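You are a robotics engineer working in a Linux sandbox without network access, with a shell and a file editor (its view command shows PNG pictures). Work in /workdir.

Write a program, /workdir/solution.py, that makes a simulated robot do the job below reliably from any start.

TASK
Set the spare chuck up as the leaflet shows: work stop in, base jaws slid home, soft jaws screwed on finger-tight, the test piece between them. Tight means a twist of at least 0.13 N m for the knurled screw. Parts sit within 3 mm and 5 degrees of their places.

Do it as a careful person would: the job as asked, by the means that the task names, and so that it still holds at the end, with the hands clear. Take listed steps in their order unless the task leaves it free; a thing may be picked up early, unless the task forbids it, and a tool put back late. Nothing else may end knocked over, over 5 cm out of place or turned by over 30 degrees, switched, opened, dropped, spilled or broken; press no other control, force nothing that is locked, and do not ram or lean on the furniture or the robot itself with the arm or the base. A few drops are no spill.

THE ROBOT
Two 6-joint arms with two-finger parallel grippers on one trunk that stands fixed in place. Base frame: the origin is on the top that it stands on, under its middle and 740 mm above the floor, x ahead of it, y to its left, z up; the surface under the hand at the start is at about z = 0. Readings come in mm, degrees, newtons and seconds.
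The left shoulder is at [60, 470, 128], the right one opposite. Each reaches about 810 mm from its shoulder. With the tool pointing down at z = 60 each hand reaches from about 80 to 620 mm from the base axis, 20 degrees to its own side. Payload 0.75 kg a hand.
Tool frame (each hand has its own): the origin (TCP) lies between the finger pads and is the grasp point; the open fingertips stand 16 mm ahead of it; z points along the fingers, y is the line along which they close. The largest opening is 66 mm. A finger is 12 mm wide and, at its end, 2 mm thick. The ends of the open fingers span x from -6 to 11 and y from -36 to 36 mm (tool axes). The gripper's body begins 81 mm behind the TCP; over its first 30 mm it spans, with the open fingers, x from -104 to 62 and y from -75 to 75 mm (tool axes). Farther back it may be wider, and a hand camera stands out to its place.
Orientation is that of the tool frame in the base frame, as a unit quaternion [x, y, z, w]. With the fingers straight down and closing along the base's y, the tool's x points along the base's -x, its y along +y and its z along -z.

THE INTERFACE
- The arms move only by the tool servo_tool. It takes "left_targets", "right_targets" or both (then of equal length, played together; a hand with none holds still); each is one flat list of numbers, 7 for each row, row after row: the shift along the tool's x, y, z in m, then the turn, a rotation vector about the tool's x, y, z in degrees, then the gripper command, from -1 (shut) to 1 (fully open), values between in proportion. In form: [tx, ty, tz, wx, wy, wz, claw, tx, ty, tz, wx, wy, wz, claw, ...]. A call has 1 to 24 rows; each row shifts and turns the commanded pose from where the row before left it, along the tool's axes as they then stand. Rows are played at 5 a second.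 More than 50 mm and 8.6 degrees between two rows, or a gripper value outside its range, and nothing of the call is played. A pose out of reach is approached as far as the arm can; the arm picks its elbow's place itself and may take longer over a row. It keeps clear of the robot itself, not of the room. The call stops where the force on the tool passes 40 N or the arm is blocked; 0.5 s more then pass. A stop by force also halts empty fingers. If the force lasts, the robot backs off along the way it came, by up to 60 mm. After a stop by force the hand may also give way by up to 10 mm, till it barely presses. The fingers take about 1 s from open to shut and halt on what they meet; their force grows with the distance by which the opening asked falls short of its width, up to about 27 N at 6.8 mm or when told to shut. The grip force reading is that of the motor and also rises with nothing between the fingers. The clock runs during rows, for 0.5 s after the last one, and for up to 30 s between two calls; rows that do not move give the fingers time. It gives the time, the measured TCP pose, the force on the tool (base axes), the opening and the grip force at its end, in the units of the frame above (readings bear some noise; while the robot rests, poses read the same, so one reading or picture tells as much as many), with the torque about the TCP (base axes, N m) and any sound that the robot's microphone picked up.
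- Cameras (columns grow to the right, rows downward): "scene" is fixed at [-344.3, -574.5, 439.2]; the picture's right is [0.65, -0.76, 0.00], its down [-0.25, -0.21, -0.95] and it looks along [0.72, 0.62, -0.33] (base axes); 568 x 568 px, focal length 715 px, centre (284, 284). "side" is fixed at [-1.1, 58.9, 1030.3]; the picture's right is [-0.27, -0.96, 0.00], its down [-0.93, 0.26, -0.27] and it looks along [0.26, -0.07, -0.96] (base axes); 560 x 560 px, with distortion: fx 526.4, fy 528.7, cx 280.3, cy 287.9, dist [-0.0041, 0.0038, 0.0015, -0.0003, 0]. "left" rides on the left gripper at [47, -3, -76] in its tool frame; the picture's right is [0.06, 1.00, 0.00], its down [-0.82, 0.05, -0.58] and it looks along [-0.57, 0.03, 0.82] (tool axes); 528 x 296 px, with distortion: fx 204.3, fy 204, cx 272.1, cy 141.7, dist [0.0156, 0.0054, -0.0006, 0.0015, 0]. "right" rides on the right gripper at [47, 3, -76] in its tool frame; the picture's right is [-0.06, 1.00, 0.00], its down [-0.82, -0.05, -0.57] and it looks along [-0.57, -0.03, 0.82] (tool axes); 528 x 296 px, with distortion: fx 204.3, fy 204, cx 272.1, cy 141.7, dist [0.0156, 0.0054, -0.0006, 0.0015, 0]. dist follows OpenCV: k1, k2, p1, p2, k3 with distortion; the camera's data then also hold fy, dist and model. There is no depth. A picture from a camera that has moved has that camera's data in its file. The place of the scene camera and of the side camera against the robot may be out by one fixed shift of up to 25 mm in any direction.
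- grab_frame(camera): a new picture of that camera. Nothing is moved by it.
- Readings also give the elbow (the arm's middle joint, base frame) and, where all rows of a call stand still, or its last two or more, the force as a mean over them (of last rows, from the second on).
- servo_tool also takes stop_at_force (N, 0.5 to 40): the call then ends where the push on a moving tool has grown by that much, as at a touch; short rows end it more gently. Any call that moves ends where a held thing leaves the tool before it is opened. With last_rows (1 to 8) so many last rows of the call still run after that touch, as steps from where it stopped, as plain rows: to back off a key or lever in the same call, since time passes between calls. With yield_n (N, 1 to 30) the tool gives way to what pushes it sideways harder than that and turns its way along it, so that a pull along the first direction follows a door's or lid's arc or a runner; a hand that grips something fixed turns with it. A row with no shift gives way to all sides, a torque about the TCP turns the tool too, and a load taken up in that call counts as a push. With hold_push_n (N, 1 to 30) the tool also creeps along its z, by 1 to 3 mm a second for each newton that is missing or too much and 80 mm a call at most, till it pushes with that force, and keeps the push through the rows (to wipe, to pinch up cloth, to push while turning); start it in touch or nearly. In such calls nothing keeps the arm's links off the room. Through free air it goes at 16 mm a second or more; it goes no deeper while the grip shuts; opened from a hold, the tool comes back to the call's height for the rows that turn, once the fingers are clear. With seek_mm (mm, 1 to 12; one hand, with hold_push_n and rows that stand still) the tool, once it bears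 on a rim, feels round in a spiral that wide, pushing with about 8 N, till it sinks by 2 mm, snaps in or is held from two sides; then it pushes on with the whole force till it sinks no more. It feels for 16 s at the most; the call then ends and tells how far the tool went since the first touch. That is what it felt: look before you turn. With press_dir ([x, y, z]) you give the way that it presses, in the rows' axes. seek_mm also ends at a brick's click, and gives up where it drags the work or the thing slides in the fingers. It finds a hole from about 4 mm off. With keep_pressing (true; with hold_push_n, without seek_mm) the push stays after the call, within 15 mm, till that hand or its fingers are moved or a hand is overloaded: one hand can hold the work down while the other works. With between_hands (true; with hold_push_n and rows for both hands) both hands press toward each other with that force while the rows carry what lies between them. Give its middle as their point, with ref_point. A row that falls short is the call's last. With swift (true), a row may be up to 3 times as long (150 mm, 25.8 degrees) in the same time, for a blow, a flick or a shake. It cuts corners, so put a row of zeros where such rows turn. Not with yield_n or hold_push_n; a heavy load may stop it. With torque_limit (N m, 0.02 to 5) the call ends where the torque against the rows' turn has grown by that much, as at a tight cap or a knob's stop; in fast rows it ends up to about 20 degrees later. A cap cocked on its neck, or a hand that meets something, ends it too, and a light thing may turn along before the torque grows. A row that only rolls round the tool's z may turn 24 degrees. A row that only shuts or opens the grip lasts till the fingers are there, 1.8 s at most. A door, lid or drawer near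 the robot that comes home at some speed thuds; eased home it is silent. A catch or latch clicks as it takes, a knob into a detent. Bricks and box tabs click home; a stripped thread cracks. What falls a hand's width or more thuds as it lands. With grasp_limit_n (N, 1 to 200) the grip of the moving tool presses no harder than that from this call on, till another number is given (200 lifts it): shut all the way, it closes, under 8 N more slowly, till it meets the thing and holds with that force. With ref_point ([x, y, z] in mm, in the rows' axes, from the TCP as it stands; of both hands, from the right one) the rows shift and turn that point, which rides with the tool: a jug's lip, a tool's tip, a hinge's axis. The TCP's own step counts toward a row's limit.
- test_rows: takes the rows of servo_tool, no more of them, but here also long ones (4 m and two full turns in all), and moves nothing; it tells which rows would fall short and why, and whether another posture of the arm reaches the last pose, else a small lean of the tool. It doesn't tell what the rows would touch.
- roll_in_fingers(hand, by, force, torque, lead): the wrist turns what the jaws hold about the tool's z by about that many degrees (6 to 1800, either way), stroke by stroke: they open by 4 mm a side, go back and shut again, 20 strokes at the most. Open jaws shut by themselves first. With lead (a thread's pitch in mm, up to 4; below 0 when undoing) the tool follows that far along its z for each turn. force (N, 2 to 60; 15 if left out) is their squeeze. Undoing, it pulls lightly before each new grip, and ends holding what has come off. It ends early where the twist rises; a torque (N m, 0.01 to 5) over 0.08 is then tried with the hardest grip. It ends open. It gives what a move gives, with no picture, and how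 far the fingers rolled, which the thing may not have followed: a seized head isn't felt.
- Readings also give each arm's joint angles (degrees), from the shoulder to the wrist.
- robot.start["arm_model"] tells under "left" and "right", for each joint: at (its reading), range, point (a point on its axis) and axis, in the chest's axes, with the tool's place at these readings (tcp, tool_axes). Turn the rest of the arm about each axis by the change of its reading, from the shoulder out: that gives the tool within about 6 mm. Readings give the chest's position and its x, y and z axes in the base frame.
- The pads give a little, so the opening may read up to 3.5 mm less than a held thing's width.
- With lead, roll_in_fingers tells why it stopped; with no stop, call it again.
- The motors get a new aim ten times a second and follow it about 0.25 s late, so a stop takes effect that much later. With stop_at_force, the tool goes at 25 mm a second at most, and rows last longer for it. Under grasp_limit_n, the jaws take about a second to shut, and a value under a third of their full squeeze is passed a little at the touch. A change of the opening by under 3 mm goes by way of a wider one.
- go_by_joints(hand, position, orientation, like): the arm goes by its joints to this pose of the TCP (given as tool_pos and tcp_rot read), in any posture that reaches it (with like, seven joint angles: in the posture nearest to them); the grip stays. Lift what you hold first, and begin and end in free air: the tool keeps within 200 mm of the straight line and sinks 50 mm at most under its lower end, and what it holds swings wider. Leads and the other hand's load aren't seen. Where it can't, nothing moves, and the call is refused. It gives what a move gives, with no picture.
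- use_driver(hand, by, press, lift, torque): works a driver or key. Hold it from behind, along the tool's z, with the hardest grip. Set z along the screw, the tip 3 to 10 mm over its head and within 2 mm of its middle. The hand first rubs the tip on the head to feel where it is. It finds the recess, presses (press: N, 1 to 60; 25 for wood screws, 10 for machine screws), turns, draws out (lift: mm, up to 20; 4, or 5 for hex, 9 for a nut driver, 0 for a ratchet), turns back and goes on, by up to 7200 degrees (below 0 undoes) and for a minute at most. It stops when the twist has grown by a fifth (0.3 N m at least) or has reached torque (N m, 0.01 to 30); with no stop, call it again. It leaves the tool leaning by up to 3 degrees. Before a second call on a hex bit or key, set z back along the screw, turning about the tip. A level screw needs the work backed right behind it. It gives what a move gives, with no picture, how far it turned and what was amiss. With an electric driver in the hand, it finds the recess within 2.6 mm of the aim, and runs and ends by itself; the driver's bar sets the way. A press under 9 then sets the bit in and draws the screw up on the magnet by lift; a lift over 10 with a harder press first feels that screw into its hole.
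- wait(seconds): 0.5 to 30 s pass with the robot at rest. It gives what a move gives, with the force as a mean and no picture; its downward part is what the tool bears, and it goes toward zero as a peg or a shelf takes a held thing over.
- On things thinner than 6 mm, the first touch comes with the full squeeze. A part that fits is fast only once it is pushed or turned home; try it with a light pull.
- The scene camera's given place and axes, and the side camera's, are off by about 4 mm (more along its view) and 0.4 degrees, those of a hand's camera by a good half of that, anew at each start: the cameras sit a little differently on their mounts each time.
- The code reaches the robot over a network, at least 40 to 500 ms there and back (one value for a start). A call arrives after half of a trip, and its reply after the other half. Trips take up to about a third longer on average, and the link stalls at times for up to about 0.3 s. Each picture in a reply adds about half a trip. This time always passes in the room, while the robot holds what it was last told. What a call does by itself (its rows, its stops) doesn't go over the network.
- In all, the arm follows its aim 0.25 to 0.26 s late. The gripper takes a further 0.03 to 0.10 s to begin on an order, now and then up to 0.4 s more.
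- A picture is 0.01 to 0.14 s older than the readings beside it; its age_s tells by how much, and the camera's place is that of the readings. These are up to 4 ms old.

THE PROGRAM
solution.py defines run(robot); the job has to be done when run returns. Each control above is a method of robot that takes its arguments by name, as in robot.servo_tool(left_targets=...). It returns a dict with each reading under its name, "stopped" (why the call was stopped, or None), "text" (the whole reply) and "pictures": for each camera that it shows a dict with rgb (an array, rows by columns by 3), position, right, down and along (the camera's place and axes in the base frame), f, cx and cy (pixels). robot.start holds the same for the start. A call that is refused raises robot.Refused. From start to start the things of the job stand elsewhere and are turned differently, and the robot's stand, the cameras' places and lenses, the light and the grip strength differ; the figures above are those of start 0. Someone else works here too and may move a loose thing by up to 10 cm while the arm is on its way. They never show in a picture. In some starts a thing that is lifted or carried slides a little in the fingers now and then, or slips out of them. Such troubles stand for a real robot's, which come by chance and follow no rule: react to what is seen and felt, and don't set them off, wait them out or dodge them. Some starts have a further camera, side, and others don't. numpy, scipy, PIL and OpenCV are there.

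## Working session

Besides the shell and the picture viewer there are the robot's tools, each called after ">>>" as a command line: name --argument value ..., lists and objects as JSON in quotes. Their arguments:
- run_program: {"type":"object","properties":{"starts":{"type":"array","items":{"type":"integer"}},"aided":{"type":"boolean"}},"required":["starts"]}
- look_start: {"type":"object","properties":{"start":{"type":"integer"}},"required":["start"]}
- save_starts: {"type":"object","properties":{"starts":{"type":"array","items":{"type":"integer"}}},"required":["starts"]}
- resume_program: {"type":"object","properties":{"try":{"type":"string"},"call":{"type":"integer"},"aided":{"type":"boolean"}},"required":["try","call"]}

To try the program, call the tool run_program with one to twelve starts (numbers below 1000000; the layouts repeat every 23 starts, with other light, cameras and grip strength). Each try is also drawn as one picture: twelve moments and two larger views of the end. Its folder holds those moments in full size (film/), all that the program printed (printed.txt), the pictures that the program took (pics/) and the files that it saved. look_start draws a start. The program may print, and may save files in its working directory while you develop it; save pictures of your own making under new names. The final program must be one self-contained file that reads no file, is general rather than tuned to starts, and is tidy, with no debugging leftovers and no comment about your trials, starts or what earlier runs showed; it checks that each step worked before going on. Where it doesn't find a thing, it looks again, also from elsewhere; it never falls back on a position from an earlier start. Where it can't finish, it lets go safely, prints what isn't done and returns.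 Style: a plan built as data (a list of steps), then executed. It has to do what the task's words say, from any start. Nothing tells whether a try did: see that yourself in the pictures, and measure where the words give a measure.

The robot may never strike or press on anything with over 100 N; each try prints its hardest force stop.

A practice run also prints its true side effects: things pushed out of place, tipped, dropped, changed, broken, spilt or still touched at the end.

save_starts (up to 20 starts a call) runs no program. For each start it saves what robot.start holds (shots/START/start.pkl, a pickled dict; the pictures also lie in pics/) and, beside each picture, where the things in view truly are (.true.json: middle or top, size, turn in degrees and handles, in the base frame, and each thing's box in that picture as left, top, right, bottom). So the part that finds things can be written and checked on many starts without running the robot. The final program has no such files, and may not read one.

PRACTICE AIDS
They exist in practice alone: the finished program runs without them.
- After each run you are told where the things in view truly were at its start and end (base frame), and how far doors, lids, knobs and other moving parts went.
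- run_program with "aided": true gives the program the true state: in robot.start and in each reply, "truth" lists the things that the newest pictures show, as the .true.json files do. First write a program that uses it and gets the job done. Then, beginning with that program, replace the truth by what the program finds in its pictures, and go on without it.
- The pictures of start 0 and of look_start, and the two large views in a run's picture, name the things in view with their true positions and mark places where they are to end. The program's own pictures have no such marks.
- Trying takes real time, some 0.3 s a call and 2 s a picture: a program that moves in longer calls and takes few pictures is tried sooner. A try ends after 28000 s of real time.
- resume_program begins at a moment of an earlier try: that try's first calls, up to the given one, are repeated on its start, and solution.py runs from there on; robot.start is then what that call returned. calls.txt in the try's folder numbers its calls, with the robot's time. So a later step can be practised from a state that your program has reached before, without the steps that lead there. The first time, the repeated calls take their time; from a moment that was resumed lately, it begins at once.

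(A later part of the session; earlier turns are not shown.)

```bash
cd /workdir && cat src/f_bench.py src/h_job.py
```

```text
# ---------------------------------------------------------------- what is where

DOWN = rot(y=180)
ON_TABLE = spread(8, 8, 0.3, 0.1, 0.1, 8)
IN_PLACE = spread(2, 2, 0.5, 0.3, 0.3, 2)
IN_FINGERS = spread(1.5, 0.4, 1.5, 0.6, 2.5, 0.6)
SLID_IN_FINGERS = spread(8, 0.5, 8, 0.8, 20, 0.8)
PADS = shift(3, 0, 10)
WIDE_REACHES = (8, 6, 5, 3.5, 2.5, 1.5, 1.5)


class Thing:
    def __init__(self, kind, pose):
        self.kind, self.pose, self.fitted = kind, pose, False

    @property
    def middle(self):
        return apply(self.pose, (0, 0, self.kind.size[2] / 2))


def corners(kind):
    return np.array([(x, y, z) for x in (-0.5, 0.5) for y in (-0.5, 0.5) for z in (0, 1)]) * kind.size


class Bench:
    """The arms and the things before them: keeps track of the things and takes the hands safely among them."""

    def __init__(self, robot):
        self.robot = robot
        self.arms = [Arm(robot, side) for side in SHOULDERS]
        self.mast, self.chuck = Thing(MAST, np.eye(4)), None
        self.things = [self.mast]

    def blockers(self, view, thing):
        return [(other.kind.shape, inv(view.pose) @ other.pose) for other in self.things
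                if other is not thing and norm(other.middle - thing.middle) < 170]

    def look(self, arm):
        """Take a picture, and tell from it how the load lies in the hand and where the hand is by the chuck."""
        view = arm.picture()
        if arm.held:
            self.see_load(arm, view)
            arm.held.pose = arm.load
        if norm(self.chuck.middle - view.pose[:3, 3]) < 260:
            fit = view.fit(CHUCK.shape, inv(view.pose) @ self.chuck.pose,
                           arm.built.doubt_at(arm.joints, self.chuck.pose), blockers=self.blockers(view, self.chuck))
            if fit.share > 0.45 and fit.hits > 25:
                arm.built.learn(arm.joints, fit, self.chuck.pose)
                view.pose = arm.built.frames(arm.joints)[-1]
        return view

    def see_load(self, arm, view):
        back, shape = inv(view.pose) @ arm.tool, arm.held.kind.shape
        prior, carry = back @ arm.grasp, carried(PADS, arm.grasp)
        fit = view.fit(shape, prior, carry @ IN_FINGERS @ carry.T, reaches=(7, 5, 3.5, 2.5, 1.5, 1.5))
        if fit.share < 0.66:
            guesses = [back @ PADS @ shift(z=slip) @ rot(y=swing) @ inv(PADS) @ arm.grasp
                       for slip in (-4, 0, 4, 8) for swing in range(-32, 33, 4)]
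            fit = max([fit] + [view.fit(shape, prior, carry @ SLID_IN_FINGERS @ carry.T, start, reaches=WIDE_REACHES)
                               for start in view.search(shape, guesses, 22, keep=6)], key=lambda fit: fit.share)
        if fit.share < 0.42:
            raise Setback(f"the {arm.held.kind.name} can't be made out in the hand")
        arm.grasp = inv(back) @ fit.pose

    def measure(self, arm, view, thing, doubt):
        """Bring a thing's pose up to date; tells whether it is about where it was thought to be."""
        prior, blockers = inv(view.pose) @ thing.pose, self.blockers(view, thing)
        doubt = doubt + arm.built.doubt_at(arm.joints, thing.pose)
        starts = [prior] + view.search(thing.kind.shape, [prior], 20, blockers)
        fit = max((view.fit(thing.kind.shape, prior, doubt, start, blockers) for start in starts),
                  key=lambda fit: fit.share)
        if fit.share > 0.4:
            thing.pose = view.pose @ fit.pose
        return fit.share > 0.4

    def clearance(self, points, but=None):
        return min(thing.kind.shape.clearance(apply(inv(thing.pose), points))
                   for thing in self.things if thing is not but)

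    def outlook(self, arm, target, distance, roll=0):
        """A pose from which the hand's camera looks at a point, as steeply as the arm allows."""
        toward = shift(*target) @ rot(z=bearing(target - arm.built.foot[:3, 3]))
        for slant in (15, 25, 5, 35, 45, 55):
            tool = toward @ rot(y=-slant) @ DOWN @ shift(z=-distance) @ rot(z=90 + roll) @ inv(arm.built.mount)
            joints = arm.built.solve(tool)
            if arm.built.slack(tool) > 5 and (LOWEST < joints).all() and (joints < HIGHEST).all():
                break
        return tool

    def raised(self, arm, tool):
        """The pose, lifted until hand and load pass over all that stands on the table."""
        points = hand_points(arm.opening)
        if arm.held:
            points = np.vstack([points, apply(arm.grasp, corners(arm.held.kind))])
        level = max([CHUCK_TOP] + [thing.pose[2, 3] + thing.kind.size[2] for thing in self.things if thing.fitted])
        return shift(z=max(0, level + 20 - apply(tool, points)[:, 2].min())) @ tool

    def travel(self, arm, goal):
        """Go up, across and down to a pose; near the mast, swing out to turn the wrist."""
        if arm.aim is None:
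            arm.take_aim()
        start, end = (arm.built.solve(self.raised(arm, pose)) for pose in (arm.tool, goal))
        route, hand = [start, end], hand_points(WIDEST)
        room = [MAST.shape.clearance(apply(inv(self.mast.pose) @ arm.built.tool(joints), hand))
                for joints in np.linspace(start, end, 25)]
        if min(room) < min(20, room[0], room[-1]):
            wide = (start + end) / 2
            wide[0] = np.clip(wide[0], -65, 65)
            route[1:1] = [np.r_[wide[:5], start[5]], np.r_[wide[:5], end[5]]]
        over = self.raised(arm, goal)[2, 3] - goal[2, 3]
        arm.run(route + [arm.built.solve(shift(z=z) @ goal) for z in np.arange(0, over, 15)[::-1]])

    def park(self, arm):
        x, y, _ = SHOULDERS[arm.side]
        rest = shift(x + 220, 0.85 * y, 230) @ DOWN
        if norm(gap(arm.tool, rest)[:3]) > 30:
            self.travel(arm, rest)

    def make_way(self, arm):
        for other in self.arms:
            if other is not arm:
                self.park(other)

    def find_chuck(self):
        view = View(self.robot.start["pictures"]["scene"])
        guesses = [inv(view.pose) @ shift(x, y) for x in (170, 260, 350) for y in (-50, 30, 110)]
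        fit = max((view.fit(CHUCK.shape, pose, spread(30, 30, 30, 0.5, 0.5, 10))
                   for pose in view.search(CHUCK.shape, guesses, 50)), key=lambda fit: fit.share)
        self.chuck = Thing(CHUCK, set_down(view, fit.pose, CHUCK_TOP))
        self.things.append(self.chuck)

    def calibrate(self, arm):
        self.make_way(arm)
        for distance, roll in ((270, 0), (190, 70), (190, -70)):
            self.travel(arm, self.outlook(arm, apply(self.chuck.pose, (0, 0, CHUCK_TOP)), distance, roll))
            view = arm.picture()
            prior = inv(view.pose) @ self.chuck.pose
            doubt = arm.built.doubt_at(arm.joints, self.chuck.pose)
            guesses = [prior @ shift(z=z) @ rot(z=turn) for z in (-10, 0, 10) for turn in (-6, 0, 6)]
            fit = max((view.fit(CHUCK.shape, prior, doubt, start, reaches=WIDE_REACHES)
                       for start in view.search(CHUCK.shape, guesses, 70)), key=lambda fit: fit.share)
            if fit.share > 0.5:
                if not any(other.built.sightings for other in self.arms):
                    self.chuck.pose[:2, 3] = (view.pose @ fit.pose)[:2, 3]
                arm.built.learn(arm.joints, fit, self.chuck.pose)


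def set_down(view, pose, height):
    """The upright pose on the table that shows the point at this height on the same ray as the pose does."""
    eye, pose = view.pose[:3, 3], view.pose @ pose
    ray = apply(pose, (0, 0, height)) - eye
    return shift(*(eye + ray * (height - eye[2]) / ray[2])[:2]) @ rot(z=bearing(pose[:, 0]))


# ---------------------------------------------------------------- handling

PITCHES = (0, 10, -10, 20, -20, 30, -30, 40, 48)
SEARCH = [(0, 0), (0, 0)] + [apply(rot(z=137.5 * k), (0.4 * np.sqrt(k), 0, 0))[:2] for k in range(1, 9)]
CIRCLE = np.array([apply(rot(z=angle), (1, 0, 0)) for angle in range(0, 405, 45)])
TIP = 17.0
OVER_PARTS = 57.0


def grasp_of(kind, turn, pitch):
    """The pose of a part in the tool's frame when the fingers, so turned and pitched, hold it."""
    x, top, low = kind.hold
    tool = shift(x, 0, (top + low) / 2) @ rot(z=turn) @ rot(y=-pitch) @ DOWN @ shift(-2.5, 0, (top - low) / 2 - TIP)
    return inv(shift(z=low - apply(tool, FINGER_EDGE[1:3])[:, 2].min()) @ tool)


def open_for(kind):
    return min(kind.size[1] + 18, WIDEST)


class Fitter:
    """Picks parts up and puts them into the chuck."""

    def __init__(self, bench):
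        self.bench = bench

    def strain(self, arm, tools, opening, thing):
        """How awkward the worst of these poses is; infinite where the arm can't take one or would hit something."""
        spots = [other.middle[:2] for other in self.bench.things] + [foot[:2] for foot in SHOULDERS.values()]
        border, worst = ConvexHull(spots).equations, 0.0
        for tool in tools:
            joints, slack = arm.built.solve(tool), arm.built.slack(tool)
            leeway = np.minimum(joints - LOWEST, HIGHEST - joints).min()
            if slack < 0 or leeway < 2:
                return np.inf
            points = apply(tool, hand_points(opening))
            room = self.bench.clearance(points, thing)
            if room < 0.5 or points[:, 2].min() < 1:
                return np.inf
            overhang = (points[:, :2] @ border[:, :2].T + border[:, 2]).max()
            worst = max(worst, max(0, 24 - slack) ** 2 / 8 + 2 * max(0, 10 - leeway)
                        + max(0, overhang - 60) + 10 * max(0, 2 - room))
        return worst

    def plan_grasp(self, thing, way):
        """The easiest arm, grasp and, for a round part, its turn at both ends, to bring it through the poses."""
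        kind, options = thing.kind, []
        spins = [rot(z=spin) for spin in (range(0, 360, 15) if kind.round else [0])]
        for pitch in PITCHES:
            if options and min(option[0] for option in options) <= abs(pitch):
                break
            for arm in self.bench.arms:
                for turn in [0] if kind.round else [0, 180]:
                    grasp = grasp_of(kind, turn, pitch)
                    ends = [[self.strain(arm, [pose @ spin @ inv(grasp) for pose in poses], opening, thing)
                             for spin in spins]
                            for poses, opening in (([thing.pose], open_for(kind)), (way, kind.size[1] + 8))]
                    options.append((abs(pitch) * (1 if pitch > 0 else 1.5) + np.min(ends, 1).sum(), arm, grasp,
                                    *(spins[best] for best in np.argmin(ends, 1))))
        cost, *choice = min(options, key=lambda option: option[0])
        if cost == np.inf:
            raise Setback(f"no hand can bring the {kind.name} to its place")
        return choice

    def pick(self, thing, way):
        """Take a part so that it can be brought through the poses; gives the arm and the turn to give them."""
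        bench, kind = self.bench, thing.kind
        arm, grasp, spin, end_spin = self.plan_grasp(thing, way)
        thing.pose = thing.pose @ spin
        bench.make_way(arm)
        arm.part_fingers(open_for(kind))
        over = shift(z=OVER_PARTS - thing.pose[2, 3] - kind.hold[2])
        bench.travel(arm, over @ thing.pose @ inv(grasp))
        for _ in range(3):
            expected = thing.pose
            if not bench.measure(arm, bench.look(arm), thing, ON_TABLE):
                raise Setback(f"the {kind.name} isn't where it was")
            arm.settle(over @ thing.pose @ inv(grasp), 3, 6)
            if norm(gap(expected, thing.pose)[:3]) < 6:
                break
        arm.settle(thing.pose @ inv(grasp), 1.5, 1.5)
        arm.grip(0)
        if not -4.5 < arm.opening - kind.size[1] < 2:
            raise Setback(f"the fingers didn't shut on the {kind.name}")
        slip = gap(np.eye(4), inv(arm.tool) @ thing.pose @ inv(grasp)) * (1, 0, 1, 0, 1, 0)
        arm.held, arm.grasp = thing, nudged(np.eye(4), slip) @ grasp
        arm.move(shift(z=28) @ arm.tool, 7)
        return arm, end_spin

    def lower(self, thing, seat, depth):
        """Put a part down into a seat whose rim it meets so many mm higher."""
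        arm, spin = self.pick(thing, [shift(z=depth + 4) @ seat, seat])
        seat = seat @ spin

        def at(height, offset=(0, 0)):
            return shift(*offset, height) @ seat @ inv(arm.grasp)

        def height():
            return (arm.load - seat)[2, 3]

        self.bench.travel(arm, at(depth + 16))
        for offset in SEARCH:
            self.bench.look(arm)
            arm.settle(at(depth + 4, offset), 1.2, 3, 4)
            arm.press(at(depth - 5.5, offset), (0, 0, -1))
            for size in (0.7, 1.4):
                if height() > depth - 3.5:
                    arm.stir(at(depth - 5.5, offset), (0, 0, -1), size * CIRCLE)
            if height() < depth - 2.2:
                arm.press(at(0), (0, 0, -5), 3)
                if height() > 1.2:
                    arm.stir(at(0), (0, 0, -5), 0.7 * CIRCLE)
                if height() < 2:
                    return self.let_go(arm, seat)
            arm.move(at(depth + 7))
        raise Setback(f"the {thing.kind.name} doesn't go into its place")

    def slide(self, thing, home):
        """Feed a base jaw into its slot, nose up onto the slot's floor, then level it and push it home."""
        half = BASE.size[0] / 2
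        mouth = home @ shift(CHUCK_RADIUS - BASE_HOME)
        inward, down = -mouth[:3, 0], -mouth[:3, 2]

        def jaw(out, aside=0.0, up=0.3, rise=0.0):
            return mouth @ shift(out, aside, up) @ rot(y=rise) @ shift(half)

        def at(*place):
            return jaw(*place) @ inv(arm.grasp)

        def nose():
            return apply(inv(mouth) @ arm.load, (-half, 0, 0))

        arm, _ = self.pick(thing, [jaw(4, 0, 6, 5), home])
        self.bench.travel(arm, at(-20, 0, 45))
        self.bench.look(arm)
        arm.settle(at(4, 0, 32, 5), 2, 5)
        for _, aside in SEARCH:
            arm.settle(at(3, aside, 6, 5), 1.2, 2.5)
            arm.press(at(-0.8, aside, 6, 5), 2 * inward)
            arm.press(at(-1.2, aside, -1.5, 5), 2 * inward + 2 * down, 1.5)
            arm.press(at(-3.5, aside, -1, 5), inward + down)
            for size in (0.8, 1.6):
                if nose()[0] > -2.5:
                    arm.stir(at(-3, aside, -1, 5), inward + down, size * CIRCLE[:, 1:2] * mouth[:3, 1])
            self.bench.look(arm)
            if nose()[0] < -2 and abs(nose()[2]) < 2:
                arm.press(at(-5), 2 * inward, 3)
                arm.press(at(-9), 2 * inward)
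                if nose()[0] < -7.5:
                    arm.press(at(BASE_HOME - CHUCK_RADIUS - half), 6 * inward, 4, stop_at_force=20)
                    return self.let_go(arm, home)
            arm.press(at(4, 0, nose()[2]), -2 * inward)
            self.bench.look(arm)
        raise Setback("the base jaw doesn't go into its slot")

    def let_go(self, arm, seat):
        """Ease off, open, draw the hand up and see that the part sits in its seat."""
        thing = arm.held
        arm.follow([arm.joints])
        thing.pose, arm.held = seat, None
        arm.grip(thing.kind.size[1] + 8)
        arm.move(shift(z=thing.kind.size[2] - thing.kind.hold[2] + 10) @ arm.tool, 7)
        arm.grip(WIDEST)
        thing.fitted = True
        self.bench.measure(arm, self.bench.look(arm), thing, IN_PLACE)

    def tighten(self, screw, home):
        bench, step_top = self.bench, home[2, 3] + SHANK + SOFT_TOP - SOFT_LOW

        def over(arm, height, wrist):
            tool = shift(*apply(screw.pose, (0, 0, SCREW_TOP - 4))[:2], step_top + height + TIP) @ DOWN
            return tool @ rot(z=wrist - arm.built.solve(tool)[5])

        arm = max(bench.arms, key=lambda arm: arm.built.slack(over(arm, 0, 0)))
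        bench.make_way(arm)
        arm.part_fingers(25)
        bench.travel(arm, over(arm, 20, -165))
        for _ in range(9):
            bench.measure(arm, bench.look(arm), screw, spread(1.5, 1.5, 1.5, 1, 1, 1))
            left = (screw.pose - home)[2, 3]
            arm.settle(over(arm, 0, -165), 1, 1.2)
            arm.grip(0)
            arm.press(arm.tool, (0, 0, -2))
            quick = np.clip((left - 0.8) / LEAD * 360, 0, 330)
            say('left', left)
            if not (arm.roll(quick, torque_limit=0.2) and arm.roll(330 - quick, 8, torque_limit=0.2)):
                break
            arm.grip(25)
            arm.move(shift(z=8) @ arm.tool)
            arm.roll(-330)
        for _ in range(4):
            arm.roll(4, 2, rest=3)
        arm.grip(25)
        arm.move(shift(z=20) @ arm.tool)
        bench.measure(arm, bench.look(arm), screw, spread(1.5, 1.5, 1.5, 1, 1, 1))
```

```bash
cd /workdir && cat dev/harness.py dev/m1.py dev/build.py dev/ov.py dev/fake.py
```

```text
# ---------------------------------------------------------------- dev harness
import pickle, time, traceback, sys, base64, zlib
np.set_printoptions(precision=1, suppress=True, linewidth=200)
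EV=[];TXT=[];NOW={'t':0,'pic':-1,'truth':{}}
def say(*a):
    TXT.append('%.0f '%NOW['t']+' '.join(str(x) for x in a))
def fm(a,d=1): return '['+' '.join(f'{x:.{d}f}' for x in np.ravel(a))+']'
def who(n=2,k=3):
    f=sys._getframe(n);o=[]
    while f and len(o)<k:
        if f.f_code.co_name not in('<genexpr>','<listcomp>','<lambda>','<module>','_run_code','_run_module_as_main','_run2','play','follow','run','max'): o.append(f.f_code.co_name)
        f=f.f_back
    return '<'.join(o)
class Spy:
    def __init__(s,r): s.r=r;s.start=r.start;s.Refused=r.Refused;s.n=CALL0;s.bench=None;s.ref=None
    def __getattr__(s,name):
        def call(**k):
            try: r=getattr(s.r,name)(**k)
            except s.r.Refused as e: say('REFUSED',name,e);raise
            s.n+=1
            if name=='grab_frame':
                NOW['pic']+=1;p=dict(r['pictures'][k['camera']]);p['rgb']=cv2.imencode('.png',p['rgb'])[1];EV.append(('pic',NOW['pic'],k['camera'],p,r.get('truth'),snapshot(s.bench)))
            elif 'time' in r:
                NOW['t']=r['time'];NOW['call']=(s.n,'' if name=='servo_tool' else name[:5],who(2,2),len(k.get('left_targets',k.get('right_targets',[])))//7)
            return r
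        return call
def snapshot(b):
    if b is None: return None
    return [(t.kind.name,t.pose.copy(),t.fitted) for t in b.things]
_read=Arm.read
def read(s,r):
    _read(s,r)
    if 'call' in NOW and s.robot.bench is not None:
        ref=s.robot.ref;x=s.load if s.held else s.tool
        pos=fm(gap(ref,x)) if s.held and ref is not None and not s.held.kind.round else fm((x-ref)[:3,3])+'t%.1f'%tilt(x) if s.held and ref is not None else fm(x[:3,3])
        extra=' '.join(l for l in r['text'].split('\n') if not l.startswith(('time','left_','right_','chest')) and 'joints allow' not in l)
        say(*NOW['call'],s.side[0],pos,'o%.1f'%s.opening,'F'+fm(s.reading('contact_force'),0),'T%.2f q%.0f'%(s.reading('ft_torque')[2],s.joints[5]) if 'tighten' in who(2,4) else '',extra[:330])
Arm.read=read
_fit=View.fit
def fit(s,shape,prior,doubt,start=None,blockers=(),**k):
    f=_fit(s,shape,prior,doubt,start,blockers,**k)
    nm=next((v.name for v in globals().values() if isinstance(v,Kind) and v.shape is shape),'other')
    w=who(2,2)
    if not w.startswith(('find_mount','scan','detect')):
        EV.append(('fit',NOW['pic'],nm,tuple(f),prior,doubt,s.outline(shape,f.pose,blockers)[1].astype(np.float32),s.pose.copy()))
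        key=(NOW['pic'],nm,prior.tobytes())
        if NOW.get('key')==key:
            if f.share<=NOW['share']: return f
            TXT.pop()
        NOW['key'],NOW['share']=key,f.share
        say('  pic',NOW['pic'],w.split('<')[0],nm,'%.2f'%f.share,f.hits,fm(gap(prior,f.pose)))
    return f
View.fit=fit
_run=Arm.run
def _run2(s,path):
    q0=s.joints.copy();_run(s,path);EV.append(('move',s.side,q0,np.array(path),s.aim.copy(),s.joints.copy(),s.held.kind.name if s.held else None))
Arm.run=_run2
_picture=Arm.picture
def picture(s):
    v=_picture(s);EV.append(('view',NOW['pic'],s.side,v.pose.copy(),s.built.mount.copy(),s.opening,s.joints.copy()));return v
Arm.picture=picture
class P(pickle.Pickler):
    def persistent_id(s,o):
        if isinstance(o,Spy): return 'robot'
        if isinstance(o,(Kind,type)) and not isinstance(o,np.dtype):
            for k,v in globals().items():
                if v is o and (isinstance(o,Kind) or o.__module__==Arm.__module__): return k
def save_state(spy,name,state):
    import io;b=io.BytesIO()
    for a in spy.bench.arms: a.reply={k:v for k,v in a.reply.items() if k not in('pictures','arm_model')}
    P(b).dump(state);open(f'state_{name}_{spy.n}.bin','wb').write(b.getvalue());say('=== STATE',name,'call',spy.n)
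def load_state(spy,blob):
    import io
    class U(pickle.Unpickler):
        def persistent_load(s,k): return spy if k=='robot' else globals()[k]
    return U(io.BytesIO(zlib.decompress(base64.b64decode(blob)))).load()
def dump():
    pickle.dump(EV,open('ev.pkl','wb'));open('trace.txt','w').write('\n'.join(TXT)+'\n')
_pg=Fitter.plan_grasp
def pg(s,thing,way):
    t=time.process_time();c=_pg(s,thing,way);a=c[0];T=way[0]@c[3]@inv(c[1])
    say('PLAN',thing.kind.name,a.side,'pitch %.0f'%np.degrees(np.arcsin(-inv(c[1])[2,0])),'slack %.0f'%a.built.slack(T),fm(a.built.solve(T),0),'cpu %.1f'%(time.process_time()-t));return c
Fitter.plan_grasp=pg
def run(robot):
    spy=Spy(robot)
    try:
        if STATE:
            bench,first,seats=load_state(spy,STATE);spy.bench=bench
        else:
            bench=spy.bench=Bench(spy);first=0;seats={}
            bench.find_chuck();say('chuck',fm(bench.chuck.pose[:3,3]))
            for arm in bench.arms[::-1]:
                bench.calibrate(arm);say(arm.side,fm(arm.built.errors),len(arm.mount_gaps))
            K={k.name:k for k in (HOLDER,STOP,BASE,SOFT,SCREW,RING)}
            off=np.r_[bench.chuck.pose[:2,3]-(np.round((bench.chuck.pose[:2,3]-(35,0))/50)*50+(35,0)),0];say('off',off)
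            T=robot.start['truth'];T=T['things'] if isinstance(T,dict) else T
            for t in T:
                if t['name'] in K: bench.things.append(Thing(K[t['name']],shift(*off)@shift(*t['centre'][:2],t['foot_top_z'][0])@rot(z=t['yaw'])))
            bench.mast.pose=shift(*off)
        F=Fitter(bench);C=bench.chuck.pose
        steps=[(STOP,0)]+[(k,s) for k in (BASE,SOFT,SCREW,None) for s in SLOTS]+[(RING,0)]
        def lev(p,z): return shift(*apply(p,(0,0,z[1]))[:2],z[0])@rot(z=bearing(p[:,0]))
        Z=SLOT_FLOOR+BASE_TOP
        for i,(k,s) in list(enumerate(steps))[first:LAST]:
            save_state(spy,i,(bench,i,seats))
            if k is None:
                t=seats[SCREW.name,s];seat=lev(t.pose,(Z+SOFT_LOW-SHANK,0));F.tighten(t,seat);say('TIGHT',fm(gap(seat,t.pose)));print(TXT[-1]);continue
            t=next(t for t in bench.things if t.kind is k and not t.fitted)
            seat={RING.name:lambda:C@shift(z=CHUCK_TOP-SPIGOT+STOP_TOP),STOP.name:lambda:C@shift(z=CHUCK_TOP-SPIGOT),BASE.name:lambda:C@rot(z=s)@shift(BASE_HOME,0,SLOT_FLOOR),SOFT.name:lambda:lev(seats[BASE.name,s].pose,(Z,BASE_TOP))@shift(THREAD_X-SOFT_HOLE_X),SCREW.name:lambda:lev(seats[SOFT.name,s].pose,(Z,SOFT_LOW))@shift(SOFT_HOLE_X)}[k.name]()
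            spy.ref=seat
            if k is BASE: F.slide(t,seat)
            else: F.lower(t,seat,{STOP.name:SPIGOT,SOFT.name:7.2,SCREW.name:SOFT_LOW,RING.name:26}[k.name])
            seats[k.name,s]=t;say('DONE',k.name,fm(gap(seat,t.pose)));print(TXT[-1])
        save_state(spy,LAST,(bench,LAST,seats))
    except Exception: print(traceback.format_exc()[-700:])
    finally: dump()
# build.py MAIN [LAST] [state file]   -> dev solution;  build.py final -> clean solution
import sys,glob,base64,zlib
s=''.join(open(f).read() for f in sorted(glob.glob('/workdir/src/*.py')))
if sys.argv[1]!='final':
    st=base64.b64encode(zlib.compress(open(glob.glob(sys.argv[3])[0],'rb').read())) if len(sys.argv)>3 else None
    s+=open('/workdir/dev/harness.py').read()+f'CALL0={glob.glob(sys.argv[3])[0].split("_")[-1][:-4] if st else 0}\nSTATE={st!r}\nLAST={sys.argv[2] if len(sys.argv)>2 else 99}\n'+open(f'/workdir/dev/{sys.argv[1]}.py').read()
open('/workdir/solution.py','w').write(s);compile(s,'s','exec')
if len(sys.argv)>3: print(glob.glob(sys.argv[3])[0])
# ov.py RUN scale cols pic[:crop|:a(uto)] ... : pictures with their fits drawn (best fit per name); suffix r = raw
import sys,glob,pickle,cv2,numpy as np,os
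sys.path.insert(0,'/workdir/dev')
from mont import grid
if os.path.exists('/workdir/v/a.png'): os.remove('/workdir/v/a.png')
sc,n=float(sys.argv[2]),int(sys.argv[3]);ims=[];run=sys.argv[1];C={}
for a in sys.argv[4:]:
    if '/' in a: run,a=a.split('/')
    if run not in C: C[run]=pickle.load(open(glob.glob(f'/workdir/runs/{run.replace("s","_start")}'+('' if 's' in run else '*'))[0]+'/ev.pkl','rb'))
    EV=C[run]
    raw=a.endswith('r');a=a.rstrip('r');a,_,c=a.partition(':');a=int(a)
    p=[e for e in EV if e[0]=='pic' and e[1]==a]
    if not p: continue
    im=cv2.imdecode(p[0][3]['rgb'],1)[:,:,::-1];g=np.log(.5)/np.log(max(.1,min(.5,np.median(im)/255)));im=cv2.resize((255*(im/255)**max(g,.6)).astype(np.uint8),None,fx=sc,fy=sc,interpolation=cv2.INTER_CUBIC)
    best={}
    for e in EV:
        if e[0]=='fit' and e[1]==a:
            k=(e[2],tuple((e[4][:3,3]/30).round()))
            if k not in best or e[3][1]>best[k][3][1]: best[k]=e
    for k,e in enumerate(best.values()):
        for q in ([] if raw else e[6]): cv2.circle(im,tuple(np.rint(((q+.5)*sc-.5)*16).astype(int)),6 if sc<2.5 else 12,[(0,0,255),(0,255,0),(255,0,255),(255,255,0)][k%4],-1,cv2.LINE_AA,4)
    if c:
        if c[0]=='a': m=np.mean([e for e in best.values() if e[2]!='chuck'][-1][6],0);w=int(c[1:] or 70);c=np.maximum([m[0]-w,m[1]-w,m[0]+w,m[1]+w],0)
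        else: c=[int(x) for x in c.split(',')]
        im=im[int(c[1]*sc):int(c[3]*sc),int(c[0]*sc):int(c[2]*sc)].copy()
    cv2.putText(im,str(a),(4,16),0,.5,(0,255,255),1);ims.append(im)
cv2.imwrite('/workdir/v/a.png',grid(ims,n))
# offline smoke test of geometry
import glob,pickle
for f in sorted(glob.glob('/workdir/src/*.py')): exec(open(f).read())
np.set_printoptions(precision=2,suppress=True,linewidth=200)
if __name__=='__main__':
    L=Linkage('left',3.3);L.errors=np.random.randn(18);T=shift(300,50,100)@rot(z=40)@DOWN
    q,l=L.solve(T);print(q,l,gap(L.tool(q),T))
    T2=shift(400,-50,100)@DOWN;q2,l=L.solve(T2);print(q2,l,gap(L.tool(q2),T2))
    X=shift(10,20,100)@rot(30,20,10);P=L.frames(q)[-1]@X;J=L.slopes(q,P);d=np.random.randn(18)*.01;L.errors+=d;print(gap(P,L.frames(q)[-1]@X)*100,J@d*100)
    print(L.pushing(T,(0,0,-5))-L.solve(T)[0]); print(inv(grasp_of(BASE,0,0)),inv(grasp_of(SCREW,0,40)))
```

```bash
cd /workdir && awk '/STATE 10 /,/STATE 11 /' runs/014_start0/trace.txt | cut -c1-260
```

```text
359 === STATE 10 call 205
362 206  travel<park 12 r [280.9 -398.4 230.6] o65.9 F[3 1 3] T0.03 q16 
366 207  travel<tighten 15 l [209.5 47.4 150.0] o25.2 F[-1 -0 2] T-0.02 q-165 
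366   pic 39 look chuck 0.92 107 [0.6 0.0 0.3 -0.0 -0.1 0.1]
366   pic 39 measure knurled screw 0.96 146 [-0.5 -0.4 -0.0 -0.2 0.3 -0.0]
368 209  move<settle 4 l [207.5 47.2 129.3] o25.2 F[1 -0 2] T-0.02 q-165 
369 210  grip<tighten 1 l [207.0 47.3 128.2] o16.6 F[1 -1 10] T0.03 q-165 
370 211  press<tighten 2 l [207.0 47.3 128.3] o16.6 F[-1 2 3] T-0.02 q-165 
370 left 5.602705688437311
374 212  roll<tighten 15 l [207.3 47.4 126.9] o16.6 F[-1 2 2] T-0.01 q164 
375 213  roll<tighten 1 l [207.3 47.4 126.9] o16.6 F[-2 3 2] T0.04 q165 
376 214  grip<tighten 1 l [207.0 47.3 127.0] o24.5 F[-0 2 -2] T-0.01 q165 
378 215  move<tighten 2 l [206.9 46.8 134.3] o24.5 F[1 -1 -1] T0.01 q165 
381 216  roll<tighten 15 l [207.0 46.4 138.1] o24.5 F[1 -2 -1] T0.00 q-164 
381   pic 40 look chuck 0.92 96 [-0.4 0.1 -0.2 0.0 -0.0 0.0]
381   pic 40 measure knurled screw 0.96 146 [-0.2 0.1 -1.4 -0.1 -0.1 0.0]
383 218  move<settle 3 l [207.5 47.8 129.7] o24.5 F[-0 -0 2] T-0.02 q-165 
384 219  grip<tighten 1 l [207.6 47.7 127.9] o16.6 F[-1 2 4] T-0.01 q-165 
385 220  press<tighten 2 l [207.6 47.7 128.0] o16.6 F[-2 3 3] T-0.03 q-165 
385 left 4.241216144441239
389 221  roll<tighten 15 l [207.5 47.5 126.4] o16.6 F[0 2 3] T0.03 q164 
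390 222  roll<tighten 1 l [207.5 47.5 126.4] o16.6 F[-1 1 5] T0.04 q165 
392 223  grip<tighten 1 l [207.2 47.2 126.5] o24.8 F[-1 1 -0] T0.00 q165 
393 224  move<tighten 2 l [207.3 47.5 133.8] o24.8 F[0 -0 -2] T0.05 q165 
397 225  roll<tighten 15 l [207.1 46.5 137.6] o24.8 F[1 -1 -1] T-0.03 q-165 
397   pic 41 look chuck 0.92 99 [0.1 0.0 0.1 0.0 -0.0 0.0]
397   pic 41 measure knurled screw 0.96 146 [0.2 -0.0 -1.4 -0.1 -0.2 0.0]
399 227  move<settle 3 l [207.3 46.5 128.3] o24.8 F[0 -1 1] T0.02 q-165 
400 228  move<settle 2 l [207.0 48.3 128.1] o24.8 F[0 0 -2] T0.00 q-165 
401 229  grip<tighten 1 l [207.3 48.4 128.4] o16.6 F[0 -2 -1] T-0.03 q-165 
402 230  press<tighten 2 l [207.4 48.5 128.4] o16.6 F[-0 1 8] T0.04 q-165 
402 left 2.8762375045747604
406 231  roll<tighten 15 l [206.4 47.5 127.3] o16.6 F[0 1 4] T0.02 q164 
407 232  roll<tighten 1 l [206.4 47.5 127.3] o16.6 F[-1 -0 6] T0.02 q165 
409 233  grip<tighten 1 l [206.2 47.5 127.4] o24.8 F[-0 2 -2] T-0.01 q165 
410 234  move<tighten 2 l [206.5 47.3 135.2] o24.8 F[-0 -1 -3] T0.05 q165 
414 235  roll<tighten 15 l [207.2 47.2 138.2] o24.8 F[1 -1 -0] T-0.03 q-165 
414   pic 42 look chuck 0.93 97 [0.1 -0.3 -0.2 0.0 -0.0 -0.0]
414   pic 42 measure knurled screw 0.90 137 [0.2 -0.1 -1.5 0.2 -0.0 0.0]
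416 237  move<settle 3 l [207.0 47.8 130.4] o24.8 F[0 -0 2] T-0.02 q-165 
417 238  move<settle 2 l [207.2 47.7 128.2] o24.8 F[-1 4 -1] T0.00 q-165 
418 239  grip<tighten 1 l [207.4 47.5 128.3] o16.6 F[-2 5 -0] T0.04 q-165 
419 240  press<tighten 2 l [207.4 47.6 128.3] o16.6 F[0 0 9] T0.06 q-165 
419 left 1.3885743785133116
421 241  roll<tighten 7 l [207.4 47.7 127.7] o16.6 F[-0 2 4] T0.05 q-24 
427 242  roll<tighten 24 l [207.5 47.2 126.1] o16.6 F[0 -1 6] T0.15 q164 
429 243  grip<tighten 1 l [207.3 46.9 126.3] o24.5 F[-1 2 0] T0.02 q164 
430 244  move<tighten 2 l [207.6 46.5 133.8] o24.5 F[1 -1 -1] T0.01 q164 
434 245  roll<tighten 15 l [207.9 46.7 137.1] o24.5 F[-0 -0 -1] T0.00 q-165 
434   pic 43 look chuck 0.93 81 [-0.0 0.3 0.1 -0.0 -0.0 -0.0]
434   pic 43 measure knurled screw 0.95 144 [-0.1 0.3 -0.9 -0.2 0.2 0.0]
436 247  move<settle 3 l [208.0 47.4 129.6] o24.5 F[1 -2 2] T0.04 q-165 
437 248  grip<tighten 1 l [207.6 47.2 129.5] o16.6 F[0 -1 4] T-0.01 q-165 
438 249  press<tighten 2 l [207.7 47.3 129.5] o16.6 F[-0 0 9] T0.00 q-165 
438 left 0.4826888903386646
439 250  roll<tighten 1 l [207.7 47.3 129.5] o16.6 F[-0 0 10] T0.05 q-165 
448 251  roll<tighten 24 l [207.7 47.2 127.2] o16.6 F[-1 3 3] T0.10 q23 
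454 252  roll<tighten 18 l [207.5 47.2 126.1] o16.6 F[0 -1 5] T0.09 q165 
456 253  grip<tighten 1 l [206.6 46.7 126.4] o24.8 F[-2 1 -1] T-0.03 q165 
458 254  move<tighten 2 l [206.5 46.6 134.0] o24.8 F[-0 0 -1] T-0.01 q165 
461 255  roll<tighten 15 l [206.4 46.2 137.7] o24.8 F[0 -2 -0] T0.00 q-164 
461   pic 44 look chuck 0.92 98 [0.1 -0.3 0.1 0.1 -0.0 0.0]
461   pic 44 measure knurled screw 0.94 116 [-0.1 -0.8 -0.5 -0.5 -0.2 -0.0]
463 257  move<settle 3 l [207.3 47.8 130.0] o24.8 F[0 -1 1] T0.03 q-165 
464 258  grip<tighten 1 l [207.4 47.9 129.5] o16.6 F[-0 -2 10] T0.00 q-165 
465 259  press<tighten 2 l [207.4 47.9 129.5] o16.6 F[0 1 9] T0.02 q-165 
465 left 0.022712675142457783
466 260  roll<tighten 1 l [207.4 47.9 129.6] o16.6 F[-1 4 3] T0.03 q-165 
476 261  roll<tighten 24 l [207.8 47.8 126.8] o16.6 F[1 -1 5] T0.10 q23 
480 262  roll<tighten 18 l [207.7 47.6 126.3] o16.6 F[-1 -0 2] T0.10 q165 
481 263  grip<tighten 1 l [207.4 47.7 126.3] o24.5 F[-1 1 0] T0.00 q165 
482 264  move<tighten 2 l [207.3 47.3 133.8] o24.8 F[1 0 -2] T-0.02 q165 
486 265  roll<tighten 15 l [208.0 46.9 138.0] o24.8 F[-0 -2 -1] T0.01 q-165 
486   pic 45 look chuck 0.92 85 [-0.1 0.2 0.0 -0.1 -0.0 -0.0]
486   pic 45 measure knurled screw 0.93 115 [0.0 -0.1 -0.1 -0.4 0.1 -0.0]
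488 267  move<settle 3 l [208.1 47.0 129.8] o24.8 F[1 -0 2] T-0.05 q-165 
489 268  grip<tighten 1 l [207.8 47.1 128.8] o16.6 F[0 -1 9] T0.01 q-165 
490 269  press<tighten 2 l [207.8 47.0 128.8] o16.6 F[-1 3 2] T0.00 q-165 
490 left -0.06536828164928465
491 270  roll<tighten 1 l [207.8 47.0 128.8] o16.6 F[-1 3 3] T0.01 q-165 
501 271  roll<tighten 24 l [207.7 47.5 126.2] o16.6 F[-0 0 3] T0.18 q23 
504 272  roll<tighten 18 l [211.2 46.7 126.2] o14.4 F[1 -0 0] T-0.10 q121 stopped in row 15 (left hand): the torque grew by the amount asked; the commanded pose is now the measured one
505 273 go_by take_aim<roll 0 l [211.2 46.7 126.2] o14.4 F[1 -0 -0] T0.02 q121 
507 274  roll<tighten 6 l [211.2 46.6 126.2] o14.4 F[1 -3 -0] T0.41 q123 
509 275  roll<tighten 6 l [211.0 46.2 126.2] o14.4 F[0 -3 0] T0.69 q126 
511 276  roll<tighten 6 l [210.5 45.8 126.2] o14.4 F[0 -5 2] T0.83 q130 
513 277  roll<tighten 6 l [209.7 45.3 126.3] o14.8 F[0 -6 0] T0.74 q134 
514 278  grip<tighten 1 l [209.7 45.5 126.2] o24.8 F[1 -2 0] T-0.02 q137 
516 279  move<tighten 3 l [209.6 45.6 145.2] o24.8 F[1 -0 -2] T0.00 q137 
516   pic 46 look chuck 0.98 111 [-0.2 -0.0 -0.1 -0.1 0.0 -0.1]
516   pic 46 measure knurled screw 0.91 113 [0.9 0.3 0.2 0.5 -0.3 0.0]
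516 TIGHT [0.5 -0.8 0.1 -0.7 -0.4 0.0]
516 === STATE 11 call 280
```

```bash
cd /workdir && ls runs/014_start0 | head -50; cat runs/014_start0/printed.txt | tail -8; awk '/STATE 11 /,/STATE 13 /' runs/014_start0/trace.txt | grep -v 'move<\|press<\|look chuck' | cut -c1-200
```

```text
calls.txt
ev.pkl
film
film.png
pics
printed.txt
solution.py
state_0_16.bin
state_10_205.bin
state_11_280.bin
state_12_378.bin
state_13_456.bin
state_1_33.bin
state_2_56.bin
state_3_78.bin
state_4_99.bin
state_5_118.bin
state_6_135.bin
state_7_154.bin
state_8_170.bin
state_99_476.bin
state_9_187.bin
trace.txt
266 DONE soft jaw [0.5 -0.7 -0.8 -0.0 -0.0 0.1]
294 DONE knurled screw [0.5 0.2 0.5 0.1 -0.1 30.0]
328 DONE knurled screw [1.6 -0.8 0.8 0.0 0.0 -0.0]
359 DONE knurled screw [0.3 0.0 0.3 0.0 0.0 0.0]
516 TIGHT [0.5 -0.8 0.1 -0.7 -0.4 0.0]
725 TIGHT [-1.6 0.2 0.3 0.5 -0.4 0.0]
867 TIGHT [0.7 0.3 0.5 -0.3 -0.1 0.0]
903 DONE test piece [0.4 1.3 1.4 0.2 0.1 0.0]
516 === STATE 11 call 280
521 281  travel<tighten 24 l [266.3 76.3 161.6] o24.8 F[2 -3 0] T-0.03 q-42 
526 282  travel<tighten 18 l [303.1 103.5 149.6] o24.8 F[-1 0 2] T-0.02 q-165 
526   pic 47 measure knurled screw 0.97 149 [0.0 0.3 -0.1 0.1 -0.3 0.0]
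529 285  grip<tighten 1 l [302.7 104.0 128.7] o16.6 F[1 0 9] T0.01 q-165 
530 left 5.810783424513829
534 287  roll<tighten 15 l [302.6 104.0 127.3] o16.6 F[-1 1 2] T0.00 q164 
534 288  roll<tighten 1 l [302.6 104.0 127.3] o16.6 F[-2 3 4] T0.06 q165 
536 289  grip<tighten 1 l [302.8 104.1 127.2] o24.8 F[0 -2 0] T0.01 q165 
541 291  roll<tighten 15 l [302.6 104.0 136.7] o24.8 F[0 -1 -2] T-0.01 q-165 
541   pic 48 measure knurled screw 0.97 147 [0.2 0.5 -1.4 -0.1 -0.2 -0.0]
544 294  grip<tighten 1 l [302.3 104.0 129.0] o16.6 F[-1 1 2] T0.06 q-165 
545 left 4.420458476597247
549 296  roll<tighten 15 l [302.6 104.0 127.5] o16.6 F[1 -1 4] T0.02 q164 
550 297  roll<tighten 1 l [302.6 104.0 127.4] o16.6 F[1 -1 6] T0.03 q164 
552 298  grip<tighten 1 l [302.8 104.0 127.4] o25.6 F[1 -0 1] T0.03 q164 
557 300  roll<tighten 15 l [303.0 103.5 138.0] o25.6 F[0 -2 -1] T-0.01 q-165 
557   pic 49 measure knurled screw 0.95 146 [-0.2 -0.2 -1.1 0.2 -0.1 -0.0]
560 303  grip<tighten 1 l [302.7 103.0 128.4] o16.6 F[1 -0 7] T0.01 q-165 
561 left 3.277716179427216
565 305  roll<tighten 15 l [302.9 103.0 127.0] o16.6 F[1 -0 5] T0.01 q164 
566 306  roll<tighten 1 l [303.0 103.0 127.0] o16.6 F[1 0 7] T0.09 q164 
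568 307  grip<tighten 1 l [303.1 103.1 126.9] o24.8 F[1 -2 1] T-0.02 q164 
572 309  roll<tighten 15 l [303.3 102.7 136.7] o24.8 F[2 -3 -1] T0.02 q-165 
572   pic 50 measure knurled screw 0.95 146 [-0.7 0.3 -1.3 0.0 -0.0 -0.0]
576 313  grip<tighten 1 l [302.4 104.0 129.0] o16.6 F[-1 1 1] T0.04 q-165 
578 left 1.967643116298035
581 315  roll<tighten 13 l [302.6 104.0 127.8] o16.6 F[-0 1 2] T0.09 q114 
583 316  roll<tighten 7 l [302.6 103.8 127.3] o16.6 F[0 -1 4] T0.14 q164 
584 317  grip<tighten 1 l [302.8 104.3 127.4] o24.5 F[-2 2 1] T-0.02 q164 
589 319  roll<tighten 15 l [302.7 103.9 136.9] o24.5 F[2 -1 -1] T-0.02 q-165 
589   pic 51 measure knurled screw 0.95 118 [-1.0 -0.4 -1.6 0.3 -0.0 -0.0]
593 323  grip<tighten 1 l [302.1 102.3 129.8] o16.6 F[1 -0 5] T0.02 q-165 
594 left 0.39719033793767267
595 325  roll<tighten 1 l [302.2 102.3 129.8] o16.6 F[-2 3 4] T0.02 q-165 
605 326  roll<tighten 24 l [302.2 102.5 127.0] o16.6 F[-1 0 4] T0.10 q23 
611 327  roll<tighten 18 l [302.3 102.2 126.4] o16.6 F[-0 1 1] T0.08 q165 
612 328  grip<tighten 1 l [302.2 102.3 126.2] o24.5 F[-1 2 0] T0.00 q165 
617 330  roll<tighten 15 l [302.2 102.0 137.2] o24.5 F[0 -2 -2] T-0.01 q-164 
617   pic 52 measure knurled screw 0.94 117 [-0.0 -0.1 -0.1 -0.0 -0.1 -0.0]
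620 333  grip<tighten 1 l [302.5 102.0 129.4] o16.6 F[0 0 8] T0.01 q-165 
621 left 0.3224468894171366
622 335  roll<tighten 1 l [302.5 101.9 129.4] o16.6 F[-2 2 4] T0.01 q-165 
630 336  roll<tighten 24 l [302.5 102.5 126.7] o16.6 F[0 -0 4] T0.11 q23 
635 337  roll<tighten 18 l [302.6 102.3 126.3] o16.6 F[-1 0 2] T0.17 q164 
636 338  grip<tighten 1 l [302.8 102.4 126.2] o24.8 F[-2 0 0] T0.02 q165 
641 340  roll<tighten 15 l [303.1 101.7 136.5] o24.8 F[0 -1 -1] T0.00 q-164 
641   pic 53 measure knurled screw 0.98 121 [-0.4 -0.2 0.1 -0.1 0.2 -0.0]
644 343  grip<tighten 1 l [301.9 102.1 129.7] o16.6 F[-1 2 2] T-0.02 q-165 
645 left 0.39581449908561694
646 345  roll<tighten 1 l [302.0 102.1 129.7] o16.6 F[-0 2 6] T0.00 q-165 
656 346  roll<tighten 24 l [302.4 102.1 126.5] o16.6 F[0 1 3] T0.13 q23 
660 347  roll<tighten 18 l [302.0 102.3 126.0] o16.6 F[-0 1 2] T0.08 q165 
661 348  grip<tighten 1 l [301.9 102.3 125.9] o24.8 F[-1 1 -0] T0.02 q165 
666 350  roll<tighten 15 l [302.2 101.8 134.8] o24.8 F[3 -3 -0] T0.04 q-164 
666   pic 54 measure knurled screw 0.94 117 [0.1 0.1 -0.1 0.0 -0.1 0.0]
668 353  grip<tighten 1 l [301.6 101.5 129.2] o16.6 F[2 -3 0] T-0.03 q-165 
670 left 0.2830670908227546
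670 355  roll<tighten 1 l [301.7 101.5 129.3] o16.6 F[-0 1 6] T0.05 q-165 
679 356  roll<tighten 24 l [302.2 102.2 127.3] o16.6 F[-0 1 3] T0.12 q23 
684 357  roll<tighten 18 l [302.0 102.0 126.7] o16.6 F[1 1 4] T0.11 q165 
686 358  grip<tighten 1 l [302.3 102.1 126.7] o24.8 F[1 -1 0] T0.01 q165 
690 360  roll<tighten 15 l [302.6 101.6 137.9] o24.8 F[0 -0 -1] T0.04 q-164 
690   pic 55 measure knurled screw 0.95 118 [-0.0 -0.2 0.3 -0.2 -0.1 -0.0]
694 364  grip<tighten 1 l [302.1 101.8 128.8] o16.6 F[2 -2 -0] T-0.01 q-165 
696 left 0.5385285182648545
696 366  roll<tighten 1 l [302.4 101.9 128.7] o16.6 F[1 -1 12] T0.05 q-165 
705 367  roll<tighten 24 l [302.2 102.4 126.7] o16.6 F[1 1 2] T0.13 q23 
710 368  roll<tighten 18 l [302.4 102.0 126.2] o16.6 F[-1 1 2] T0.08 q165 
711 369  grip<tighten 1 l [302.4 102.2 126.1] o24.8 F[-0 1 0] T0.04 q165 
716 371  roll<tighten 15 l [302.2 102.2 136.5] o24.8 F[-1 0 -1] T-0.02 q-164 
718 372  roll<tighten 6 l [302.5 102.3 137.2] o24.8 F[0 -1 -1] T0.00 q-161 
719 373  roll<tighten 6 l [302.1 101.9 138.0] o24.8 F[-0 0 -1] T0.01 q-157 
721 374  roll<tighten 6 l [302.2 101.9 138.5] o24.8 F[1 -2 -0] T0.03 q-153 
723 375  roll<tighten 6 l [302.4 101.8 138.9] o24.8 F[1 -1 -1] T0.02 q-149 
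724 376  grip<tighten 1 l [302.4 101.7 139.2] o24.8 F[1 -2 -0] T-0.02 q-149 
725   pic 56 measure knurled screw 0.94 116 [0.4 0.3 -0.3 0.1 0.2 0.0]
725 TIGHT [-1.6 0.2 0.3 0.5 -0.4 0.0]
725 === STATE 12 call 378
729 379  travel<park 14 l [282.4 398.6 230.0] o24.8 F[4 -1 1] T0.01 q-15 
735 380  travel<tighten 24 r [338.2 -74.7 190.1] o25.6 F[-4 -5 -2] T-0.02 q-135 
737 381  travel<tighten 7 r [303.3 -7.4 150.2] o25.6 F[5 6 2] T0.01 q-165 
737   pic 57 measure knurled screw 0.94 143 [-0.1 0.0 0.4 -0.2 0.0 -0.0]
744 387  grip<tighten 1 r [302.8 -8.5 129.5] o16.6 F[1 2 0] T-0.02 q-165 
745 left 5.866801606596624
749 389  roll<tighten 15 r [302.8 -8.3 128.1] o16.6 F[-3 -5 1] T0.02 q164 
750 390  roll<tighten 1 r [302.9 -8.3 128.1] o16.6 F[-2 -2 3] T0.00 q165 
751 391  grip<tighten 1 r [303.2 -8.8 126.3] o24.5 F[-2 -2 -0] T-0.01 q165 
756 393  roll<tighten 15 r [303.1 -9.2 136.5] o24.5 F[-1 -3 -2] T-0.01 q-164 
756   pic 58 measure knurled screw 0.93 142 [-0.0 0.5 -1.4 -0.0 0.1 0.0]
762 399  grip<tighten 1 r [303.1 -7.0 125.9] o16.6 F[1 3 11] T0.02 q-165 
763 left 4.4375122241721385
766 401  roll<tighten 15 r [303.3 -6.7 124.4] o16.6 F[2 3 8] T0.03 q164 
768 402  roll<tighten 1 r [303.4 -6.7 124.4] o16.6 F[2 3 9] T0.02 q165 
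768 403  grip<tighten 1 r [304.0 -7.1 124.0] o24.5 F[0 0 0] T0.04 q165 
774 405  roll<tighten 15 r [304.1 -7.3 132.8] o24.5 F[-2 -3 -1] T0.01 q-164 
774   pic 59 measure knurled screw 0.97 147 [-0.4 0.4 -1.5 -0.2 0.2 0.0]
778 410  grip<tighten 1 r [303.2 -7.5 129.0] o16.6 F[-3 -6 -0] T-0.02 q-165 
780 left 2.977219498300528
783 412  roll<tighten 15 r [302.4 -7.6 127.7] o16.6 F[0 1 4] T0.01 q164 
784 413  roll<tighten 1 r [302.5 -7.6 127.7] o16.6 F[1 0 6] T0.06 q165 
785 414  grip<tighten 1 r [303.4 -8.3 126.8] o24.5 F[-1 -2 -0] T0.02 q165 
790 416  roll<tighten 15 r [303.8 -8.5 137.4] o24.5 F[1 2 1] T0.02 q-164 
790   pic 60 measure knurled screw 0.93 142 [0.1 -0.0 -1.2 -0.0 -0.2 0.0]
795 421  grip<tighten 1 r [303.4 -7.1 128.0] o16.6 F[1 3 2] T-0.02 q-165 
796 left 1.7503486815920155
799 423  roll<tighten 10 r [302.4 -7.4 126.7] o16.6 F[-2 -0 5] T0.03 q63 
803 424  roll<tighten 13 r [302.7 -7.6 125.1] o16.6 F[-2 -2 3] T0.08 q165 
804 425  grip<tighten 1 r [303.3 -7.8 124.5] o25.6 F[-2 -4 1] T-0.01 q165 
809 427  roll<tighten 15 r [303.9 -7.5 134.2] o25.6 F[1 0 0] T0.04 q-164 
809   pic 61 measure knurled screw 0.94 143 [0.0 -0.4 -1.3 -0.2 0.1 -0.0]
815 433  grip<tighten 1 r [303.0 -7.5 131.5] o16.6 F[4 8 1] T0.02 q-165 
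816 left 0.4930806343181189
817 435  roll<tighten 1 r [302.9 -7.4 131.5] o16.6 F[-2 -3 2] T-0.01 q-165 
826 436  roll<tighten 24 r [303.0 -7.5 129.2] o16.6 F[0 -1 2] T0.16 q23 
830 437  roll<tighten 18 r [302.9 -7.6 128.6] o16.6 F[1 -1 3] T0.11 q164 
832 438  grip<tighten 1 r [303.1 -7.8 128.5] o25.6 F[-0 -2 0] T0.00 q165 
836 440  roll<tighten 15 r [303.4 -8.2 137.7] o25.6 F[1 2 -0] T0.03 q-164 
836   pic 62 measure knurled screw 0.95 144 [0.3 -0.1 -0.4 0.0 0.1 -0.0]
840 444  grip<tighten 1 r [302.9 -7.8 128.3] o16.6 F[0 0 4] T0.02 q-165 
841 left 0.13423801321920337
842 446  roll<tighten 1 r [303.0 -7.7 128.3] o16.6 F[2 2 13] T0.01 q-165 
852 447  roll<tighten 24 r [302.6 -8.2 125.4] o16.6 F[0 0 7] T0.16 q23 
856 448  roll<tighten 18 r [301.8 -4.9 125.3] o14.4 F[1 2 2] T-0.12 q128 stopped in row 16 (right hand): the torque grew by the amount asked; the commanded pose is now the measured one
857 449 go_by take_aim<roll 0 r [301.8 -4.9 125.3] o14.4 F[4 6 -1] T-0.03 q128 
859 450  roll<tighten 6 r [301.7 -5.0 125.3] o14.4 F[5 4 -4] T0.42 q130 
860 451  roll<tighten 6 r [301.9 -5.1 125.4] o14.4 F[4 4 -4] T0.83 q132 
862 452  roll<tighten 6 r [302.5 -5.2 125.1] o14.8 F[8 7 2] T0.93 q136 
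864 453  roll<tighten 6 r [303.4 -5.6 125.4] o15.1 F[6 4 -3] T0.95 q140 
865 454  grip<tighten 1 r [303.2 -5.7 125.5] o24.8 F[2 2 -1] T0.01 q144 
867   pic 63 measure knurled screw 0.90 138 [0.8 -0.1 0.4 0.2 -0.4 0.0]
867 TIGHT [0.7 0.3 0.5 -0.3 -0.1 0.0]
867 === STATE 13 call 456
```

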